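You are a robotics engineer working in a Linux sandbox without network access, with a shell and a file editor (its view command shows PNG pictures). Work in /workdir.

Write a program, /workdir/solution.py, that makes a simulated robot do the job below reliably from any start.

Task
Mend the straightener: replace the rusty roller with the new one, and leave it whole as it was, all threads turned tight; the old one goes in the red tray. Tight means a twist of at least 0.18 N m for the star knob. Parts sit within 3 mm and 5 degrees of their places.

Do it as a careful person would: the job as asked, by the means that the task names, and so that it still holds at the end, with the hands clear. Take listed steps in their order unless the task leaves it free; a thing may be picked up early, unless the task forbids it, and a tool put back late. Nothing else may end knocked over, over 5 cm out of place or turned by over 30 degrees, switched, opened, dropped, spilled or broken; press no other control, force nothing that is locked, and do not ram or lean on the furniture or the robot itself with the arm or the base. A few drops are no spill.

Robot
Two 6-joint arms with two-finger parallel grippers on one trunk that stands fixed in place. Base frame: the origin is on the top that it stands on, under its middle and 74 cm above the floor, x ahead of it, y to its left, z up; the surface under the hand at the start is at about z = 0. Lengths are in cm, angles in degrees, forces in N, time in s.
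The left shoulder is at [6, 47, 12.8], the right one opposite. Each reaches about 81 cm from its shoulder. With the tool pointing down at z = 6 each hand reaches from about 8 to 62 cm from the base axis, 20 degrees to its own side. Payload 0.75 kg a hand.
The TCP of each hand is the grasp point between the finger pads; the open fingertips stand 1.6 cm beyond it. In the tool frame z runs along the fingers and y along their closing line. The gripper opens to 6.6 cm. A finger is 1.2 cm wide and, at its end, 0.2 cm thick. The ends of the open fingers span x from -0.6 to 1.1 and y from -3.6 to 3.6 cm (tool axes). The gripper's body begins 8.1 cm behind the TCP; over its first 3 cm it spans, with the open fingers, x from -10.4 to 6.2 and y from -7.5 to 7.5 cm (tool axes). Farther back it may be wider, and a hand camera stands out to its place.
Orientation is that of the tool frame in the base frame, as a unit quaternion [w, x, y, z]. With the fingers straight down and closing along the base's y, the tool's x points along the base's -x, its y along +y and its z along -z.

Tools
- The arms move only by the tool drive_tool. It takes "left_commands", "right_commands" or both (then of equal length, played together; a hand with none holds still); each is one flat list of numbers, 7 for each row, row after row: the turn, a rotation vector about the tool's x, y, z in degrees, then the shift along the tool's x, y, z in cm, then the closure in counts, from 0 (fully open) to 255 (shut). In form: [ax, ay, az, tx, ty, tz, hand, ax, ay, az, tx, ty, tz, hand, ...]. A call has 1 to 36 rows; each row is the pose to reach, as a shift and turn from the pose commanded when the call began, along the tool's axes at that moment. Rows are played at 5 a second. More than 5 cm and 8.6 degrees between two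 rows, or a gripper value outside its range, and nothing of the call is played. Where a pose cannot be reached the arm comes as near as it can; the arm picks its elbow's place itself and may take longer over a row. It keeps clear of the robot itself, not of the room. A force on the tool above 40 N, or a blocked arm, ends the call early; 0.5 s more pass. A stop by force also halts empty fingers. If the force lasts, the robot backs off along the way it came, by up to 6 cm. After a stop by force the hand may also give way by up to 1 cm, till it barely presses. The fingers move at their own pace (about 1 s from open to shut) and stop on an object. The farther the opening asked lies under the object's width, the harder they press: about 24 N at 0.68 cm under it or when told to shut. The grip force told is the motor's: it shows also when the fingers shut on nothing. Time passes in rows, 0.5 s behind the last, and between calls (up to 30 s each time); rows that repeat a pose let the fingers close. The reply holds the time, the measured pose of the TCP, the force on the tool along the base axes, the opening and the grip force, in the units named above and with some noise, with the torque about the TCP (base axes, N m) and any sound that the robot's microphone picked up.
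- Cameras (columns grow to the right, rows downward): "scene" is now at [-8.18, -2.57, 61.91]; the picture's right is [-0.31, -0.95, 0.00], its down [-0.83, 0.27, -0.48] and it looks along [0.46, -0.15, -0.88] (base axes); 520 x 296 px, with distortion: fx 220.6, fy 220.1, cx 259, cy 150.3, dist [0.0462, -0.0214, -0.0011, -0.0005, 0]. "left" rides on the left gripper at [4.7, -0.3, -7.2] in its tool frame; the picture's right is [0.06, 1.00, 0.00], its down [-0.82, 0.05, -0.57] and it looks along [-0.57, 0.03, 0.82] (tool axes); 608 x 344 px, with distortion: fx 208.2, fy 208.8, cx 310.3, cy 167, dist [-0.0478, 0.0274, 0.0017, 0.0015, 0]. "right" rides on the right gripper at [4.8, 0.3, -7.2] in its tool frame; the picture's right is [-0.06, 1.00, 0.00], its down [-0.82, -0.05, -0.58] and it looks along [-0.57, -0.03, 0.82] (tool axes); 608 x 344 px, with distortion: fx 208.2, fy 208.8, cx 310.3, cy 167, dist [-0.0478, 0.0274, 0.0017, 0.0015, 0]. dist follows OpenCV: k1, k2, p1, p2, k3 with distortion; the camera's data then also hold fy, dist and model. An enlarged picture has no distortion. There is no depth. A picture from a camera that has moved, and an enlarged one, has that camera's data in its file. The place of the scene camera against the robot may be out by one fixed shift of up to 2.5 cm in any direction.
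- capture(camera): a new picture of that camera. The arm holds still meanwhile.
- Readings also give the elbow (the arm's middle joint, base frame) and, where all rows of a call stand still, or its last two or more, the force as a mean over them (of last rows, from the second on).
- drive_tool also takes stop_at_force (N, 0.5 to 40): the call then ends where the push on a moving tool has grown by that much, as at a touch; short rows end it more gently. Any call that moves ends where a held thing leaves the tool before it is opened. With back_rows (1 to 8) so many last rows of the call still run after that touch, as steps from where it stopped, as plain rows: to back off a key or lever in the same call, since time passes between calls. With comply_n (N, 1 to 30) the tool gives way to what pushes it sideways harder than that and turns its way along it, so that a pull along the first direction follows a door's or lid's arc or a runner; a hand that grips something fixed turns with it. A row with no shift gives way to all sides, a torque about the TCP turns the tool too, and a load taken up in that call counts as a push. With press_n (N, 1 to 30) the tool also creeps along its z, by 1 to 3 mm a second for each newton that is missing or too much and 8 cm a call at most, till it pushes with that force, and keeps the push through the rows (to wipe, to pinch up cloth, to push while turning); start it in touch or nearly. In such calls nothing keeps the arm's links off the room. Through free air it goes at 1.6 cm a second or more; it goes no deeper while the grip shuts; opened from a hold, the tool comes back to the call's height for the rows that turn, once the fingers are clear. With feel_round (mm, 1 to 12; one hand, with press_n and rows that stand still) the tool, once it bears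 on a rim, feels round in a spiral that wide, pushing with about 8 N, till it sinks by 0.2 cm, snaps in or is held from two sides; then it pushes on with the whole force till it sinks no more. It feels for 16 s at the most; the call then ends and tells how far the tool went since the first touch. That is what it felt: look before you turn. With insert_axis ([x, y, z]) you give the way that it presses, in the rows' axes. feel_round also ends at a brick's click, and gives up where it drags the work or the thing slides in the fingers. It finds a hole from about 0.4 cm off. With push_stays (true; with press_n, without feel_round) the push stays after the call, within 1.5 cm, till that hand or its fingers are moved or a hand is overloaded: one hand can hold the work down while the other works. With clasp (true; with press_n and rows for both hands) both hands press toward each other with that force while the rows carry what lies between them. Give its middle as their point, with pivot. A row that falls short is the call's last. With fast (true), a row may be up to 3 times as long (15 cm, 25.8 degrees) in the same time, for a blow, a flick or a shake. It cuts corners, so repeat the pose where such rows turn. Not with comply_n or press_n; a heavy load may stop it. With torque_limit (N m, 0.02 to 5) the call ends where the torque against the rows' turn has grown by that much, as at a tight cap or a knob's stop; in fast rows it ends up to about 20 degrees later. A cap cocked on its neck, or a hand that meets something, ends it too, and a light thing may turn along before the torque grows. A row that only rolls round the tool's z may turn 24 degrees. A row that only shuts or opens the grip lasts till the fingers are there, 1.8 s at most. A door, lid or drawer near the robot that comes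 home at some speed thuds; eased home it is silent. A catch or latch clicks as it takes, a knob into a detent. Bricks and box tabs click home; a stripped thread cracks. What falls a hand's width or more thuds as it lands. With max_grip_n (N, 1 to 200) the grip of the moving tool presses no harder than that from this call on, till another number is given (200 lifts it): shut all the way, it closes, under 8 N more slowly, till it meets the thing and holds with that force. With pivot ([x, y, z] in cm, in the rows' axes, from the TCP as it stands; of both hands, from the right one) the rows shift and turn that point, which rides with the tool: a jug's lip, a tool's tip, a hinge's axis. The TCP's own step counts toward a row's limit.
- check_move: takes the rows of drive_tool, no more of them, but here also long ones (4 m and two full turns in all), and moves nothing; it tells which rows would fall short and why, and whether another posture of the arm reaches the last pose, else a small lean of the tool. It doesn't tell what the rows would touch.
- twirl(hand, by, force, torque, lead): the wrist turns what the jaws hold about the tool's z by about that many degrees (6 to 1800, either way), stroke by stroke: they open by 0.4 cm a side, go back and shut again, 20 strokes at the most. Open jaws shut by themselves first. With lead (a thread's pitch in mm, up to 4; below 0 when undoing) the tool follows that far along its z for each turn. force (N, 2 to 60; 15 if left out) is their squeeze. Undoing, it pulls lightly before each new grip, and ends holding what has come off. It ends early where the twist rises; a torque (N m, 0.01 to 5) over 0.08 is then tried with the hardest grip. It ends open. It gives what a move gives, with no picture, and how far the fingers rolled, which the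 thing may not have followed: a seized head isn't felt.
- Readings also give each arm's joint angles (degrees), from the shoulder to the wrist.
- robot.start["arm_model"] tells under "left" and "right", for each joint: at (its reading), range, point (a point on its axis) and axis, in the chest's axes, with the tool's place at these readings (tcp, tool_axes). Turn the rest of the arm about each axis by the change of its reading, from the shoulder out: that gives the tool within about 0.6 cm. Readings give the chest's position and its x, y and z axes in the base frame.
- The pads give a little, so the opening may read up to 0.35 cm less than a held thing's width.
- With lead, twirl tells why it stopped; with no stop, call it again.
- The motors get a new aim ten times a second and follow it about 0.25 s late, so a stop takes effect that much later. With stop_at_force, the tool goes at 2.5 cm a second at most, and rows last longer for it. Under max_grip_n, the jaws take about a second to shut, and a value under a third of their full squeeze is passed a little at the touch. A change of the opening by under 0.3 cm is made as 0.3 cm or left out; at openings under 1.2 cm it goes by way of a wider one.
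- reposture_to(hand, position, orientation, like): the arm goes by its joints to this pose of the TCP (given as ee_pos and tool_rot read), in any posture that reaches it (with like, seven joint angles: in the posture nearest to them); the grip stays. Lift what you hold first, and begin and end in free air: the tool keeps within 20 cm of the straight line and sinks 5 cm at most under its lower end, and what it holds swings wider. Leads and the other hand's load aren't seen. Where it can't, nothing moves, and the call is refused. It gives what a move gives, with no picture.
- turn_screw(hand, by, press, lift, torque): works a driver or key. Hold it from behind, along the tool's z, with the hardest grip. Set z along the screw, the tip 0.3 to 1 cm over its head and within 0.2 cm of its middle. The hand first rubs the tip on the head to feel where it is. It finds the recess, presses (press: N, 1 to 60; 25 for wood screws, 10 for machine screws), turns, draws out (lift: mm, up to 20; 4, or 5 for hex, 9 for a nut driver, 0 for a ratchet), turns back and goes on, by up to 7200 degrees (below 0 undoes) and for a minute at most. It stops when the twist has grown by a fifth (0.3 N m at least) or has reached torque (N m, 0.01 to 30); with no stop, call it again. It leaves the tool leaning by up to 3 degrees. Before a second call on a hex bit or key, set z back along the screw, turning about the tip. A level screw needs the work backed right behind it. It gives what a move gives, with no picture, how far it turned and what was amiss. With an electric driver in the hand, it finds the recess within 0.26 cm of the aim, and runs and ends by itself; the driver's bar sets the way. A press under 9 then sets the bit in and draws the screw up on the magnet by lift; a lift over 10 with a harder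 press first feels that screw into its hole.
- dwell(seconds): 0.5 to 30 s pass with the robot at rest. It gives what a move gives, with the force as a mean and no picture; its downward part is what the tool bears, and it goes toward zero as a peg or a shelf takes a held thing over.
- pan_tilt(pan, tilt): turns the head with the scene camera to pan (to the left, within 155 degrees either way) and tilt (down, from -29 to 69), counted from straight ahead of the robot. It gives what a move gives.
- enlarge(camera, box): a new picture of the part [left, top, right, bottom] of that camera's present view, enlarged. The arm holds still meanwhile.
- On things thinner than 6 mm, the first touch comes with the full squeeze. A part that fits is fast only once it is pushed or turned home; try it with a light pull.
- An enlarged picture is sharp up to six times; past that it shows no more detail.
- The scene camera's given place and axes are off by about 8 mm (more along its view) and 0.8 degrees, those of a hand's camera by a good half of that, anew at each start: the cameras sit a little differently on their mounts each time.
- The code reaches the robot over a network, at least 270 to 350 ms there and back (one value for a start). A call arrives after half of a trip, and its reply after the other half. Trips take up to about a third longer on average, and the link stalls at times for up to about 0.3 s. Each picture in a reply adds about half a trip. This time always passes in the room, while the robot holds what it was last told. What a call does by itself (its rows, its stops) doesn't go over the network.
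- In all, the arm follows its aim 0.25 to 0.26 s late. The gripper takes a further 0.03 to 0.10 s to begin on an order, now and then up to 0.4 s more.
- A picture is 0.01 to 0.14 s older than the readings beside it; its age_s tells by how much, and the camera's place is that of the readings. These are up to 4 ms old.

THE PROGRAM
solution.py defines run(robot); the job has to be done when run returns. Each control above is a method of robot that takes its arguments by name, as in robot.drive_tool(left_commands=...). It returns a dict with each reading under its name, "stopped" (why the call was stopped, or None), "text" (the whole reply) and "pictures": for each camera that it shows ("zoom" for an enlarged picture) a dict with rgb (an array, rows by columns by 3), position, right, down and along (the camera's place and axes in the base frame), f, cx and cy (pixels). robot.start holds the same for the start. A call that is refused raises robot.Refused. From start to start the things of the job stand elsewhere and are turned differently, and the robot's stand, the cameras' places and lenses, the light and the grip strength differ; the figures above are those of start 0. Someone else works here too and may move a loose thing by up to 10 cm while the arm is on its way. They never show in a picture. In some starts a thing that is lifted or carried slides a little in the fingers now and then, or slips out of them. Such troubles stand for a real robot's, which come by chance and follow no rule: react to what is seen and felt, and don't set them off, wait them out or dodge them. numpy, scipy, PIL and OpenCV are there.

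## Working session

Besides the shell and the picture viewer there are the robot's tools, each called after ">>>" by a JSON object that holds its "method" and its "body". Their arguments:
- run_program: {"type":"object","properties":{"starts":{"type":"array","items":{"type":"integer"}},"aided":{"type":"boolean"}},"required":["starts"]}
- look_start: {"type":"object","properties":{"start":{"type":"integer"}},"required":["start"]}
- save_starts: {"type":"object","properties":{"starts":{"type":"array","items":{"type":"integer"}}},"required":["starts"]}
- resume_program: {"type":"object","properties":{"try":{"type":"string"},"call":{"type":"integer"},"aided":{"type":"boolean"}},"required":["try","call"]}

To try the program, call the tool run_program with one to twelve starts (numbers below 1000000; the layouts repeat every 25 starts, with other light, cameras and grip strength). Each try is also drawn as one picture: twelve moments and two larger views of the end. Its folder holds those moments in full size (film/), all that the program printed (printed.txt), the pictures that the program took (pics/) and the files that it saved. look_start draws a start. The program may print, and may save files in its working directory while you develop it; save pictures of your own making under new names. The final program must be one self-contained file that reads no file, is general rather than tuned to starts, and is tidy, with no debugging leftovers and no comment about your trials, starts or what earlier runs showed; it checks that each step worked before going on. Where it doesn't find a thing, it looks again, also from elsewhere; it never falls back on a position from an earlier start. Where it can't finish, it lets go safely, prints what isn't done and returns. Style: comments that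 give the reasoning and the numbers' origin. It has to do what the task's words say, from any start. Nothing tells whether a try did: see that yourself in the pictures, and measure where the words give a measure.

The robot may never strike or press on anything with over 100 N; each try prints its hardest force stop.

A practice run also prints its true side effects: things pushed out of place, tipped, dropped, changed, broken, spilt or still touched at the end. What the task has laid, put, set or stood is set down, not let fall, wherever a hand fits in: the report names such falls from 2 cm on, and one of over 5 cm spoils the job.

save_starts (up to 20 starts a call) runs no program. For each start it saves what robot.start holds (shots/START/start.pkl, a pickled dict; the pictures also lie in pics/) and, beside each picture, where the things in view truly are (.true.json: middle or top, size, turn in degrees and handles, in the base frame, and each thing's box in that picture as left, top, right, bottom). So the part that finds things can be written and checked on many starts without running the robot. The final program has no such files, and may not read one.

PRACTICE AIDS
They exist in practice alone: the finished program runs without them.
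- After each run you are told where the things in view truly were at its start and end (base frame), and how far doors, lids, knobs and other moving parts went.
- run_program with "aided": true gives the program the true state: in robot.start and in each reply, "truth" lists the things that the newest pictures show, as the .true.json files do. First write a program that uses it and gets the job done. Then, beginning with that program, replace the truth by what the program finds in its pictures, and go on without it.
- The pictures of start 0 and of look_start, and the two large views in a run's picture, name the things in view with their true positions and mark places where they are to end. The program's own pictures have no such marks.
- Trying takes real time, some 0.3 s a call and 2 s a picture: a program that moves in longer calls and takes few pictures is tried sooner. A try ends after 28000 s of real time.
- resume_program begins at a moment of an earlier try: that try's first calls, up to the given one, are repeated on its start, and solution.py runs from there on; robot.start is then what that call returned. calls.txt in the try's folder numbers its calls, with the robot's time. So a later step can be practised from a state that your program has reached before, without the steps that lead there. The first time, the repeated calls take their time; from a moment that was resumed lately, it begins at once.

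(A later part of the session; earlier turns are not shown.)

```bash
cd /workdir; for n in 37 39 40 41 42 43 44 45 46 47 48 49; do echo "--- $n"; grep -n "Trying again\|Trouble\|Mishap\|Error\|ALL DONE\|!!" runs/013_start$n/printed.txt | grep -v "torque grew\|raise " | cut -c1-200; done
```

```text
--- 37
252:<run_path>.Trouble: the bridge plate does not go onto its place
--- 39
112:[144 307s]  !! stopped in row 4 (right hand): the force on the tool changed by as much as was asked; the commanded pose now lies on the row's line, as far along as the tool got ["stopped in row 4 
318:[471 918s] ALL DONE
--- 40
317:[463 944s] ALL DONE
--- 41
324:[443 886s] ALL DONE
--- 42
328:[423 877s] ALL DONE
--- 43
112:[157 314s]  !! stopped in row 5 (right hand): the held thing left the tool; the commanded pose is now the measured one ['stopped in row 5 (right hand): the held thing left the tool; the commanded 
113:Trying again: the bridge plate slipped out of the fingers.
120:Trying again: the fingers missed the bridge plate.
127:Trying again: the fingers missed the bridge plate.
134:Trying again: the fingers missed the bridge plate.
141:Trying again: the fingers missed the bridge plate.
148:Trying again: the fingers missed the bridge plate.
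163:<run_path>.Trouble: the bridge plate did not get to its place
--- 44
338:[466 956s] ALL DONE
--- 45
116:[160 343s]  !! stopped in row 2 (right hand): the force on the tool passed its limit at 43 N (the readings are from after the stop); the commanded pose is now the measured one ['stops so far: 1, t
336:[479 986s] ALL DONE
--- 46
155:Trying again: the tray does not stay where it was seen.
340:[459 908s] ALL DONE
--- 47
111:[151 312s]  !! stopped in row 4 (right hand): the force on the tool changed by as much as was asked; the commanded pose now lies on the row's line, as far along as the tool got ["stopped in row 4 
314:[457 887s] ALL DONE
--- 48
133:<run_path>.Trouble: no roller looks rusty
--- 49
112:[161 322s]  !! stopped in row 4 (right hand): the held thing left the tool; the commanded pose is now the measured one ['stopped in row 4 (right hand): the held thing left the tool; the commanded 
113:Trying again: the bridge plate slipped out of the fingers.
329:[477 936s] ALL DONE
```

```bash
cd /workdir; sed -n '/put back the bridge/,$p' runs/013_start37/printed.txt | cut -c1-200 | head -24; echo; sed -n '/take off the bridge/,$p' runs/013_start48/printed.txt | cut -c1-200 | head -40
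```

```text
[281 528s] ===== put back the bridge plate
[282 534s] follow right miss[-0.6   0.33 -0.06 -0.04 -0.21  0.06] [  1.81 -21.31   7.69] h-246.1 lean[0.33 0.6 ] F[-0.6  5.3 -0.2] M[-0.09  0.01 -0.08] w3.45
[283 534s] orient right True turn[ 2.02  0.14 -4.51] shift[0.3  0.93 0.23]
[283 534s] spot right bridge plate True [  1.9  -21.83   0.29] r[ 0.18 -0.29 23.8 ] rel [-11.73 -17.35   0.29] r[ 0.18 -0.29 24.23] true [([2.6, -22.1, 1.3], -66.0, 0)]
[288 542s] settle miss[-0.09 -0.01  0.47  0.   -0.01 -0.03] [  1.76 -21.51   2.77] h-246.7 lean[-0.01  0.09] F[ 1.1 -2.3 -0.2] M[0.03 0.03 0.02] w3.45
[289 544s] clasp bridge plate [  1.74 -21.61   2.78] h-246.8 lean[ 0.06 -0.39] F[ 0.5 -5.7  0. ] M[0.19 0.12 0.05] w1.35
[291 546s] inspect bridge plate True held [0.2  0.   2.51] axis[ 0.52 -0.08] yaw-90.5 rel [-11.85 -17.28   1.67] r[ 0.01  0.28 23.98] true [([2.5, -22.0, 2.7], -67.0, 0)]
[292 552s] follow right miss[ 0.26 -0.58 -0.05  0.08  0.13  0.18] [13.68 -4.49 10.72] h89.2 lean[-0.51 -0.78] F[-1.7 -7.8 -3.9] M[ 0.06 -0.04  0.06] w1.35
[293 552s] inspect bridge plate True held [0.23 0.   2.5 ] axis[ 0.56 -0.16] yaw-90.4 rel [-0.1  -0.18  8.23] r[-0.22  0.66  0.02] true [([14.4, -5.2, 9.3], -90.0, 1)]
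[300 560s] settle miss[-0.   -0.08 -0.01 -0.04 -0.03 -0.08] [13.8  -4.29  9.77] h89.2 lean[ 0.07 -0.56] F[-0.2 -3.1 -5.2] M[ 0.05 -0.04 -0.01] w1.35
[301 561s]   touch True miss[-0.63  0.43 -0.01 -0.09 -0.01 -0.68] [13.84 -4.31  9.52] h89.1 lean[0.59 0.06] F[-0.4  0.4 13.7] M[-0.42 -0.05  0.02] w1.35
[303 564s] follow right miss[-0.24  0.17 -0.17 -0.04 -0.01 -0.05] [13.79 -4.31 10.94] h89.3 lean[ 0.33 -0.33] F[-1.6 -6.8 -4.9] M[ 0.06 -0.06  0.1 ] w1.35
[304 564s] inspect bridge plate True held [ 0.26 -0.02  2.48] axis[0.06 0.34] yaw-89.9 rel [ 0.06 -0.02  8.46] r[-0.26 -0.67 -0.37] true [([14.5, -5.0, 9.6], -90.0, 1)]
[315 576s] settle miss[-0.01  0.11 -0.03  0.02  0.08 -0.  ] [13.73 -4.39  9.68] h89.7 lean[-0.23 -0.06] F[-1.3 -5.1 -5. ] M[ 0.13  0.04 -0.05] w1.35
[316 578s]   touch True miss[-0.74  0.07 -0.51  0.11 -0.1  -0.67] [13.65 -4.21  9.5 ] h-269.8 lean[-0.28  0.68] F[-1.2  1.   5.6] M[-0.39 -0.12 -0.05] w1.35
[318 580s] follow right miss[-0.42 -0.11 -0.11 -0.07 -0.2  -0.31] [13.83 -4.1  11.19] h89.8 lean[-0.45  0.36] F[ 0.4  0.6 -7.3] M[ 0.11 -0.07  0.1 ] w1.35
[319 580s] inspect bridge plate True held [ 0.27 -0.01  2.49] axis[-0.89  0.27] yaw-89.8 rel [0.07 0.21 8.7 ] r[-0.53  0.18  0.01] true [([14.6, -4.8, 9.8], -90.0, 1)]
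[323 585s] settle miss[ 0.05 -0.   -0.    0.    0.04  0.03] [13.75 -4.38  9.66] h89.8 lean[-0.27  0.84] F[-1.  -8.5 -2.2] M[0.05 0.06 0.03] w1.35
[324 587s]   touch True miss[-0.51  0.26 -0.07 -0.06 -0.12 -0.7 ] [13.81 -4.21  9.54] h89.8 lean[-0.01  1.4 ] F[ 0.9  0.8 13.5] M[-0.44 -0.02 -0.03] w1.35
[326 590s] follow right miss[-0.03  0.08  0.   -0.06 -0.06 -0.06] [13.81 -4.27 10.95] h89.8 lean[-0.19  0.92] F[ 0.   1.1 -7.4] M[ 0.07  0.01 -0.05] w1.35
[327 590s] inspect bridge plate True held [ 0.29 -0.02  2.48] axis[-1.3   0.48] yaw-89.8 rel [0.06 0.05 8.46] r[-0.38 -0.29 -0.02] true [([14.6, -5.0, 9.5], -90.0, 0)]
[330 594s] settle miss[-0.37 -0.09 -0.13 -0.04 -0.01  0.01] [13.8  -4.34  9.68] h89.9 lean[-0.56  1.67] F[-1.4 -7.1 -2.9] M[-0.06  0.07  0.04] w1.35
[331 595s]   touch True miss[-0.51  0.24  0.2  -0.13 -0.1  -0.7 ] [13.89 -4.23  9.54] h89.6 lean[-0.23  1.81] F[ 0.4 -3.8 11.7] M[-0.19 -0.06  0.01] w1.35
[333 598s] follow right miss[ 0.13  0.05  0.18 -0.15 -0.06  0.07] [13.91 -4.27 10.82] h89.6 lean[-0.42  1.17] F[ 0.7  0.4 -6.9] M[ 0.07 -0.08 -0.04] w1.35

[147 288s] ===== take off the bridge plate
[148 295s] follow right miss[ 0.33  0.26  0.22 -0.17 -0.03  0.1 ] [14.43 -9.88 12.85] h89.8 lean[ 0.26 -0.33] F[-1.3 -6.8 -2.5] M[ 0.04 -0.03  0.05] w3.4
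[149 295s] orient right True turn[-0.15 -1.24  4.99] shift[ 0.3   0.12 -0.02]
[149 295s] spot right bridge plate True [ 14.25 -10.28   5.54] r[ 0.08 -1.05  0.01] rel [-0.   -0.02  5.54] r[ 0.08 -1.05 -0.02] true [([14.1, -10.0, 6.7], -90.0, 1)]
[154 304s] settle miss[-0.2  -0.07  0.07  0.   -0.01 -0.05] [14.25 -9.9   8.  ] h90.0 lean[-0.07  0.2 ] F[ 1.5  8.3 -0.4] M[-0.1   0.07 -0.06] w3.4
[155 306s] clasp bridge plate [14.28 -9.92  8.  ] h90.0 lean[-0.07  0.2 ] F[ 0.6  6.5 -0.3] M[ 0.03  0.1  -0.05] w1.35
[157 308s] inspect bridge plate True held [ 0.38 -0.02  2.48] axis[-0.33  0.67] yaw-89.8 rel [ 0.   -0.11  8.29] r[-0.45 -0.45 -0.23] true [([14.1, -10.1, 9.5], -90.0, 1)]
[158 321s] follow right miss[-1.59 -0.82  0.34  0.34 -0.33  0.28] [ 25.51 -41.34   3.7 ] h-245.3 lean[-1.56  1.6 ] F[ 1.   1.  -0.5] M[ 0.07  0.09 -0.09] w1.35
[159 323s]    touch True miss[-0.26 -0.38 -0.55  0.22 -0.07  0.12] [ 25.63 -41.6    2.56] h-244.5 lean[-1.13  0.26] F[-3.1 -0.7 12.7] M[ 0.09  0.08 -0.1 ] w1.35
[160 324s]    touch True miss[-0.28  0.03 -0.55  0.08 -0.08 -0.14] [ 25.77 -41.59   2.52] h-244.5 lean[-0.72  0.29] F[-6.4 -2.4 19.2] M[-0.05  0.24  0.05] w1.38
[161 325s]    touch True miss[-0.32  0.19 -0.55 -0.   -0.09 -0.23] [ 25.85 -41.58   2.31] h-244.5 lean[-0.56  0.33] F[-5.9 -2.1 27.3] M[-0.07  0.21 -0.04] w1.38
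[161 325s] lower miss[-0.32  0.19 -0.55 -0.   -0.09  0.37] [ 25.85 -41.58   2.31] h-244.5 lean[-0.56  0.33] F[-5.9 -2.1 27.3] M[-0.07  0.21 -0.04] w1.38
[164 330s] release bridge plate at [ 26.03 -41.89  -0.18] r[ 0.28 -0.26 25.44]
[165 330s] orient right True turn[-0.51 -1.92  5.35] shift[ 0.36 -0.91  0.35]
[165 330s] spot right bridge plate True [ 26.39 -42.8    0.4 ] r[-0.03 -0.63 25.87] rel [ 12.12 -32.55   0.4 ] r[-0.03 -0.63 25.84] true [([25.8, -41.8, 1.3], -64.0, 0)]
[165 330s] ===== find the rusty roller
[166 337s] follow right miss[ 1.26  0.78 -0.22  0.07  0.33  0.55] [ 14.18 -10.59  14.45] h-269.8 lean[ 0.78 -1.26] F[-1.  -7.  -2.9] M[0.07 0.05 0.03] w6.55
[167 337s] orient right False turn[-0.51 -1.92  5.35] shift[ 0.36 -0.91  0.35]
[168 339s] follow right miss[ 0.64  0.09 -0.32  0.24  0.04  0.32] [ 14.01 -10.3   19.68] h-269.7 lean[ 0.09 -0.64] F[-1.2 -0.8 -4.1] M[ 0.08 -0.08 -0.08] w6.55
[169 339s] orient right False turn[-0.51 -1.92  5.35] shift[ 0.36 -0.91  0.35]
[170 342s] follow right miss[ 0.09 -0.34  0.07  0.13 -0.2  -0.05] [ 14.12 -10.06  12.05] h89.9 lean[-0.34 -0.09] F[0.6 2.2 2.2] M[-0.08 -0.07 -0.04] w6.55
[171 342s] orient right False turn[-0.51 -1.92  5.35] shift[ 0.36 -0.91  0.35]
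[171 342s] Traceback (most recent call last):
  File "solution.py", line 1666, in run
    P('=====',name);f()
                    ~^^
  File "solution.py", line 1564, in find_rusty
    raise Trouble("no roller looks rusty")
<run_path>.Trouble: no roller looks rusty

........................................................................................................................................................................................................
```

```bash
cd /workdir && ls && wc -l src/* && cat build.sh && cat e.py && cat devhead.py
```

```text
__pycache__
build.sh
dev.py
devhead.py
e.py
layouts.txt
old
pics
runs
sheet.py
shots
solution.py
src
start0
tmp
   99 src/a_geom.py
  249 src/b_fit.py
  200 src/c_models.py
  302 src/d_arm.py
  185 src/e_bench.py
  133 src/f_sight.py
  227 src/g_hands.py
  200 src/h_job.py
 1595 total
#!/bin/bash
# build.sh [experiment file]
cd /workdir
if [ -n "$1" ]; then cat src/[a-j]_*.py devhead.py $1 > solution.py; else cat src/[a-z]_*.py > solution.py; fi
python3 -m py_compile solution.py

def run(robot):
    job=Job(robot)
    try:
        for name,f in job.steps():
            P('=====',name);f()
        P('ALL DONE')
    except Exception:
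        P(_tb.format_exc())
    _dump(robot)
    print('.'*3000)


import pickle as _pk, traceback as _tb
np.set_printoptions(precision=2,suppress=True,linewidth=200)
_LOG=[];_S={'t':0,'truth':[],'depth':0}
_call=Link.call
def extra(o): return [l for l in o['text'].split('\n') if not l.startswith(('left','right','chest','head','time'))]
def _logged(self,name,**k):
    o=_call(self,name,**k);_LOG.append((name,k,o))
    if 'time' in o: _S['t']=o['time']
    if o.get('truth'): _S['truth']=o['truth']
    if name not in('capture','enlarge'):
        e=[l for l in extra(o) if l.strip()]
        if o.get('stopped') or any('sound' in l.lower() or 'heard' in l.lower() or 'short' in l.lower() for l in e): P('!!',o.get('stopped'),e)
    return o
Link.call=_logged
def P(*a): print(f"[{len(_LOG)} {_S['t']:.0f}s]"+' '*_S['depth'],*a,flush=True)
def _dump(robot): _pk.dump((robot.start,_LOG),open('log.pkl','wb'))
def tru(name,near=None):
    name='star knob' if 'knob' in name else name
    c=[t for t in _S['truth'] if t['name']==name]
    if near is not None and len(c)>1: c=[min(c,key=lambda t:length(np.array(t.get('centre',t.get('top')))[:2]-near[:2]))]
    return [(t.get('centre',t.get('top')),t['yaw'],t.get('tilt')) for t in c]
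def fp(T): return None if T is None else f"{T[:3,3]} r{rot_vector(T[:3,:3])}"
def ft(a): T=a.tool();return f"{T[:3,3]} h{heading_of(T):.1f} lean{np.degrees(T[:2,2])} F{np.array(a.reading('contact_force'))} M{np.array(a.reading('wrist_torque'))} w{a.reading('grip_width')}"
def fh(p): return f"{p.held[:3,3]} axis{np.degrees(p.held[:2,2])} yaw{bearing(p.held[:3,0]):.1f}"
def trace(cls,name,after):
    f=getattr(cls,name)
    def g(self,*a,**k):
        _S['depth']+=1
        try: r=f(self,*a,**k)
        finally: _S['depth']-=1
        P(name,after(self,r,*a,**k));return r
    setattr(cls,name,g)
def _rel(s,p): return None if p.place is None else (inverse(s.bench.straightener)@p.place)
trace(Sight,'orient',lambda s,r,arm,*a,**k:f"{arm.name} {r} turn{arm.error_turn} shift{arm.error_shift}")
trace(Sight,'spot',lambda s,r,eye,th,*a,**k:f"{eye.name} {th.name} {r} {fp(th.place)} rel {fp(_rel(s,th))} true {tru(th.name,None if th.place is None else th.place[:3,3])}")
trace(Sight,'inspect',lambda s,r,arm,*a,**k:f"{arm.load.name} {r} held {fh(arm.load)} rel {fp(inverse(s.bench.straightener)@arm.tool()@arm.load.held)} true {tru(arm.load.name,arm.tool()[:3,3])}")
trace(Arm,'settle',lambda s,r,goal,point=(0,0,0),**k:f"miss{s.miss(goal,point)} {ft(s)}")
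trace(Arm,'calibrate',lambda s,r:f"{s.name} {r}")
trace(Hands,'follow',lambda s,r,arm,goal,*a:f"{arm.name} miss{arm.miss(goal)} {ft(arm)}")
trace(Hands,'clasp',lambda s,r,arm,p:f"{p.name} {ft(arm)}")
trace(Hands,'lower',lambda s,r,arm,goal,b:f"miss{arm.miss(goal)} {ft(arm)}")
trace(Hands,'release',lambda s,r,arm,p:f"{p.name} at {fp(p.place)}")
trace(Threads,'comes_off',lambda s,r,arm:f"{r} {ft(arm)}")
trace(Arm,'roll',lambda s,r,angle,*a,**k:f"{angle:.0f} {r} {ft(s)}")
_mv=Arm.move
def _move(self,*g,**k):
    r=_mv(self,*g,**k)
    if k.get('touching'): P('  touch',r,f"miss{self.miss(g[-1])} {ft(self)}")
    return r
Arm.move=_move
_ST=[]
def _snap(cls,name):
    f=getattr(cls,name)
    def g(self,eye,*a,**k):
        b=self.bench;ref=lambda x: ('thing',x.name) if isinstance(x,Thing) else ('view',[i for i,(n,kw,o) in enumerate(_LOG) if any(p['rgb'] is x.rgb for p in o.get('pictures',{}).values())][-1]) if isinstance(x,View) else x
        st=dict(f=name,k=len(_LOG),eye=eye.name,a=[ref(x) for x in a],kw=k,M=b.straightener,open=b.open_axle,things={t.name:{q:v for q,v in t.__dict__.items() if q in('place','seat','travel','held')} for t in b.things},
                e={q:v for q,v in eye.__dict__.items() if q in('mount','error_turn','error_shift','given','correction')},load=getattr(eye,'load',None) and eye.load.name)
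        _ST.append(st);st['r']=f(self,eye,*a,**k);return st['r']
    setattr(cls,name,g)
for _n in('orient','spot','inspect','find_rusty'): _snap(Sight,_n)
def _dump(robot):
    _pk.dump((robot.start,_LOG),open('log.pkl','wb'));_pk.dump(_ST,open('states.pkl','wb'))
trace(Threads,'tighten',lambda s,r,arm,k,h,u,f:f"{r} undone {u} friction {f:.2f}")
```

```bash
cd /workdir && cat src/a_geom.py src/b_fit.py
```

```text
from collections import namedtuple
from functools import cache
from heapq import heappop, heappush
from itertools import groupby, islice

import cv2
import numpy as np
from scipy.spatial import ConvexHull
from scipy.spatial.transform import Rotation


class Mishap(Exception):
    """A move went otherwise than planned; the step can be tried again."""


class Trouble(Exception):
    """A step did not work, and trying it again has not helped."""


# ---------------------------------------------------------------- geometry
# Poses are 4 x 4 matrices; lengths are in cm and angles in degrees.

UP = np.array([0.0, 0.0, 1.0])


def rot(vector):
    return Rotation.from_rotvec(vector, degrees=True).as_matrix()


def rot_vector(matrix):
    return Rotation.from_matrix(matrix).as_rotvec(degrees=True)


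def rot_z(angle):
    return rot([0, 0, angle])


def pose(at=(0, 0, 0), turn=np.eye(3)):
    result = np.eye(4)
    result[:3, :3], result[:3, 3] = turn, at
    return result


def inverse(frame):
    return pose(-frame[:3, :3].T @ frame[:3, 3], frame[:3, :3].T)


def carry(frame, points):
    return np.asarray(points, float) @ frame[:3, :3].T + frame[:3, 3]


def shifted(frame, by):
    return pose(frame[:3, 3] + by, frame[:3, :3])


def raised(frame, by):
    return shifted(frame, by * UP)


def turned(frame, angle):
    """A frame turned about its own z axis."""
    return frame @ pose(turn=rot_z(angle))


def nearest_rotation(axes):
    """The rotation whose columns are these (rounded) axes."""
    return Rotation.from_matrix(np.array(axes, float).T).as_matrix()


def wrap(angle, period=360):
    return (angle + period / 2) % period - period / 2


def bearing(vector):
    return np.degrees(np.arctan2(vector[1], vector[0]))


def length(vector):
    return float(np.linalg.norm(vector))


def lean(frame):
    """Angle between a frame's z axis and the vertical."""
    return np.degrees(np.arccos(np.clip(frame[2, 2], -1, 1)))


def levelled(frame):
    return pose(frame[:3, 3], rot_z(bearing(frame[:3, 0])))


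def pointing_down(at, heading):
    """Tool pose with the fingers straight down and the hand camera looking toward heading."""
    return pose(at, rot_z(heading) @ np.diag([-1.0, 1.0, -1.0]))


def heading_of(tool):
    return bearing(tool[:3, 1]) - 90


# ---------------------------------------------------------------- pictures and edge fitting
# Every thing is found by laying a model of its edges on the picture and moving the model
# until its edges lie on the picture's.

class View:
    """One picture with its lens, the place given for its camera, and the channels to search."""

    def __init__(self, picture):
        self.rgb = picture["rgb"]
        self.size = np.array(self.rgb.shape[1::-1])
        self.focal = np.array([picture["f"], picture.get("fy", picture["f"])])
        self.centre = np.array([picture["cx"], picture["cy"]])
        self.dist = np.array(picture.get("dist", [0] * 5), float)
        self.given = pose(picture["position"],
                          nearest_rotation([picture["right"], picture["down"], picture["along"]]))
        smooth = cv2.GaussianBlur(self.rgb.astype(np.float32) / 255, (0, 0), 0.7)
        red, green, blue = cv2.split(smooth)
        light = 0.3 * red + 0.59 * green + 0.11 * blue
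        # The cameras blur colour more than brightness, so colour is scaled by an equally
        # blurred brightness; that keeps its edges in place.
        level = cv2.GaussianBlur(light, (0, 0), 1.0) + 0.04
        self.channels = {"light": light, "green": 1.3 * (green - red) / level,
                         "yellow": (green - blue) / level, "warm": 0.7 * (red - blue) / level}

    def project(self, points):
        """Pixels of points in the camera's frame."""
        flat = points[..., :2] / np.maximum(points[..., 2:], 0.3)
        x, y = flat[..., 0], flat[..., 1]
        r2 = np.minimum(x * x + y * y, 4)
        k1, k2, p1, p2, k3 = self.dist
        gain = 1 + r2 * (k1 + r2 * (k2 + r2 * k3))
        return self.centre + self.focal * np.stack(
            [x * gain + 2 * p1 * x * y + p2 * (r2 + 2 * x * x),
             y * gain + p1 * (r2 + 2 * y * y) + 2 * p2 * x * y], -1)

    def contains(self, points, margin=3):
        pixels = self.project(points)
        return (points[..., 2] > 1) & ((pixels > margin) & (pixels < self.size - 1 - margin)).all(-1)

    def sample(self, image, pixels):
        pixels = pixels.astype(np.float32)
        return cv2.remap(image, pixels[..., 0], pixels[..., 1], cv2.INTER_CUBIC,
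                         borderMode=cv2.BORDER_REPLICATE)


class Solid:
    """A convex body that hides what lies behind it."""

    def __init__(self, corners, margin=0.0):
        self.corners = np.array(corners, float)
        self.faces = np.unique(ConvexHull(corners).equations.round(5), axis=0)
        self.faces[:, 3] -= margin

    def hides(self, frame, points):
        """Which points (camera frame) are hidden when the body stands at frame."""
        local = inverse(frame)
        start = carry(local, points)
        depth = start @ self.faces[:, :3].T + self.faces[:, 3]
        rate = (local[:3, 3] - start) @ self.faces[:, :3].T
        with np.errstate(all="ignore"):
            cut = -depth / rate
        return np.where(rate > 0, cut, 1).min(1) - np.where(rate < 0, cut, 0).max(1) > 0.004

    def distance(self, points):
        """How far outside the body the nearest of these points lies, at least."""
        return (points @ self.faces[:, :3].T + self.faces[:, 3]).max(1).min()


def prism(outline, foot, top):
    return Solid([(x, y, z) for x, y in outline for z in (foot, top)])


# An edge runs along a level outline (places and outward normals). Its profile lists the body's
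# corners there as (outward offset, height); the one on the skyline is the edge that shows.
# sign is +1 where the channel is higher inside the outline, -1 where it is higher outside,
# and 0 where that depends on the background. An edge is not hidden by the solid of its owner.
Edge = namedtuple("Edge", "places normals profile channel sign owner")


# A tint names points on a thing and the range within which a channel lies there.
Tint = namedtuple("Tint", "points channel low high")


class Model:
    """The edges of a thing, the solids of which it is made and its colour, in its own frame."""

    def __init__(self, edges, solids, tint=None):
        self.edges, self.solids, self.tint = edges, solids, tint

    def colour_share(self, view, frame, covers=()):
        """The share of the tint's points that have the right colour if the thing stands at frame."""
        points = carry(frame, self.tint.points)
        points = points[view.contains(points) & uncovered(points, covers)]
        if len(points) < 3:
            return 0.0
        values = view.sample(view.channels[self.tint.channel], view.project(points)[None])
        return np.mean((self.tint.low < values) & (values < self.tint.high))

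    def has_colour(self, view, frame, covers=()):
        return self.colour_share(view, frame, covers) > 0.65

    def hides(self, frame, points, skip=None):
        hidden = np.zeros(len(points), bool)
        for name, solid in self.solids:
            if name != skip:
                hidden |= solid.hides(frame, points)
        return hidden

    def distance(self, frame, points):
        local = carry(inverse(frame), points)
        return min(solid.distance(local) for _, solid in self.solids)

    def marks(self, frame):
        """For each edge: its visible points with their tangents and normals, channel and sign."""
        eye = inverse(frame)[:3, 3]
        for edge in self.edges:
            profile = np.array(edge.profile, float)
            ahead = ((eye[:2] - edge.places) * edge.normals).sum(1)[:, None]
            spread = (profile[:, 0] - ahead) / np.maximum(eye[2] - profile[:, 1], 0.1)
            corner = profile[spread.argmax(1)]
            points = np.c_[edge.places + edge.normals * corner[:, :1], corner[:, 1]]
            shown = ~self.hides(frame, carry(frame, points), edge.owner)
            normals = np.c_[edge.normals, np.zeros(len(points))][shown]
            yield points[shown], np.cross(UP, normals), normals, edge.channel, edge.sign


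def strongest_step(view, pixels, across, channel, sign, reach):
    """Search across an edge: the pixels of the best step in the channel, and whether there is one."""
    offsets = np.arange(-reach - 1, reach + 1.01, 0.5)
    values = view.sample(view.channels[channel], pixels[:, None] + offsets[:, None] * across[:, None])
    steps = values[:, :-2] - values[:, 2:]
    steps = steps * sign if sign else np.abs(steps)
    offsets = offsets[1:-1]
    best = 1 + (steps * np.exp(-0.5 * (offsets / reach) ** 2))[:, 1:-1].argmax(1)
    before, peak, after = (steps[np.arange(len(best)), best + k] for k in (-1, 0, 1))
    vertex = 0.25 * (before - after) / np.minimum(before - 2 * peak + after, -1e-6)
    found = (peak >= np.maximum(before, after)) & (peak > 0.02)  # 0.02: above the cameras' grain
    return pixels + (offsets[best] + np.clip(vertex, -0.5, 0.5))[:, None] * across, found


def uncovered(points, covers):
    """Which points (camera frame) are hidden by none of the covers, given as (model, frame)."""
    free = np.ones(len(points), bool)
    for model, frame in covers:
        free &= ~model.hides(frame, points)
    return free


def match_edges(views, model, frame, reach, covers):
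    """Pair the model's visible edge points with steps in the pictures, up to reach degrees off."""
    matches = []
    for points, tangents, normals, channel, sign in model.marks(frame):
        seen = carry(frame, points)
        free = uncovered(seen, covers)
        for view in views:
            use = free & view.contains(seen)
            if not use.any():
                continue
            pixels = view.project(seen[use])
            along, outward = (view.project(carry(frame, points[use] + 0.01 * way[use])) - pixels
                              for way in (tangents, normals))
            across = along[:, ::-1] * [1, -1] / np.linalg.norm(along, axis=1)[:, None]
            across *= np.where((across * outward).sum(1) < 0, -1, 1)[:, None]
            span = max(2.5, np.radians(reach) * view.focal[0])
            hits, found = strongest_step(view, pixels, across, channel, sign, span)
            matches.append((view, points[use], across, hits, found, span))
    return matches


# frame: the thing in the camera's frame. count and share: edge points that lie on an edge of the
# picture. doubt: standard deviations of the three turns and three shifts.
Fit = namedtuple("Fit", "frame count share doubt")


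def fit_model(views, model, guess, reach, freedom, pivot=np.eye(4), covers=()):
    """Move a model from guess (camera frame) onto the pictures, which share one camera place.

    reach is how far off the edges may be at first, in degrees of view. freedom gives the expected
    errors of the guess as turns and shifts of pivot, a frame within the model's. covers lists the
    things that may stand in front.
    """
    freedom = np.array(freedom, float)
    change = np.zeros(6)

    def moved(by):
        return guess @ pivot @ pose(by[3:], rot(by[:3])) @ inverse(pivot)

    def misses(by):
        frame = moved(by)
        return np.concatenate([((view.project(carry(frame, points)) - hits) * across).sum(1)
                               for view, points, across, hits, _, _ in matches])

    stages = [reach * 0.6 ** k for k in range(12) if reach * 0.6 ** k > 0.3] + [0.2, 0.2]
    for stage in stages:
        matches = match_edges(views, model, moved(change), stage, covers)
        if not matches:
            return Fit(guess, 0, 0.0, freedom)
        found = np.concatenate([match[4] for match in matches])
        scale = np.concatenate([np.full(len(match[4]), max(0.5, match[5] / 3 - 0.4)) for match in matches])
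        for _ in range(4):
            miss = misses(change)
            slopes = np.stack([misses(change + step) - miss for step in 1e-3 * np.eye(6)], 1) / 1e-3
            # Far misses belong to other things and get no say. Neighbouring points err
            # together, so five of them count as one measurement.
            weights = found / (1 + (miss / scale) ** 2) ** 2 / scale ** 2 / 5
            normal = slopes.T @ (slopes * weights[:, None]) + np.diag(freedom ** -2)
            change -= np.linalg.solve(normal, slopes.T @ (weights * miss) + change / freedom ** 2)
    good = found & (np.abs(misses(change)) < 1)
    return Fit(moved(change), int(good.sum()), good.mean(), np.sqrt(np.diag(np.linalg.inv(normal))))


def search(view, camera, model, centre, radius, yaws, step, covers=(), count=3):
    """The likeliest frames of a thing that stands level within radius of centre, at its height.

    The picture is laid flat at the height of each edge, in cells of step cm. Every place and yaw
    is then scored by how well the slopes there agree with the model's normals, and the best are
    checked for the thing's colour.
    """
    rim = int(max(np.linalg.norm(edge.places, axis=1).max() for edge in model.edges) / step) + 2
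    cells = int(radius / step)
    offsets = step * np.arange(-cells - rim, cells + rim + 1)
    xs, ys = np.meshgrid(centre[0] + offsets, centre[1] + offsets, indexing="ij")

    @cache
    def slopes(height, channel):
        points = carry(inverse(camera), np.dstack([xs, ys, np.full_like(xs, centre[2] + height)]))
        image = cv2.GaussianBlur(view.sample(view.channels[channel], view.project(points)), (0, 0), 0.7)
        shown = view.contains(points) & uncovered(points.reshape(-1, 3), covers).reshape(xs.shape)
        slope = np.array(np.gradient(image))
        return slope * (shown / (np.hypot(*slope) + 0.1)).astype(np.float32)  # no edge counts above 1

    size = 2 * cells + 1
    scores = np.zeros((len(yaws), size, size), np.float32)
    for score, turn in zip(scores, map(rot_z, yaws)):
        for points, _, normals, channel, sign in model.marks(inverse(camera) @ pose(centre, turn)):
            spots = np.round(points @ turn.T / step).astype(int) + rim
            _, distinct = np.unique(spots // (1, 1, 1000), axis=0, return_index=True)
            for k in distinct[::1 + len(distinct) // 50]:
                (row, column, _), (across_x, across_y, _) = spots[k], (turn @ normals[k]).tolist()
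                slope = slopes(round(points[k, 2], 1), channel)[:, row:row + size, column:column + size]
                agreement = across_x * slope[0] + across_y * slope[1]
                score += -sign * agreement if sign else np.abs(agreement)
    best = scores.max(0)
    peaks = np.argwhere((best == cv2.dilate(best, np.ones((9, 9), np.uint8))) & (best > 0))
    frames = (pose(centre + step * np.array([row - cells, column - cells, 0]), rot_z(yaws[scores[:, row, column].argmax()]))
              for row, column in sorted(peaks, key=lambda peak: -best[tuple(peak)]))
    return list(islice((frame for frame in frames if model.has_colour(view, inverse(camera) @ frame, covers)), count))
```

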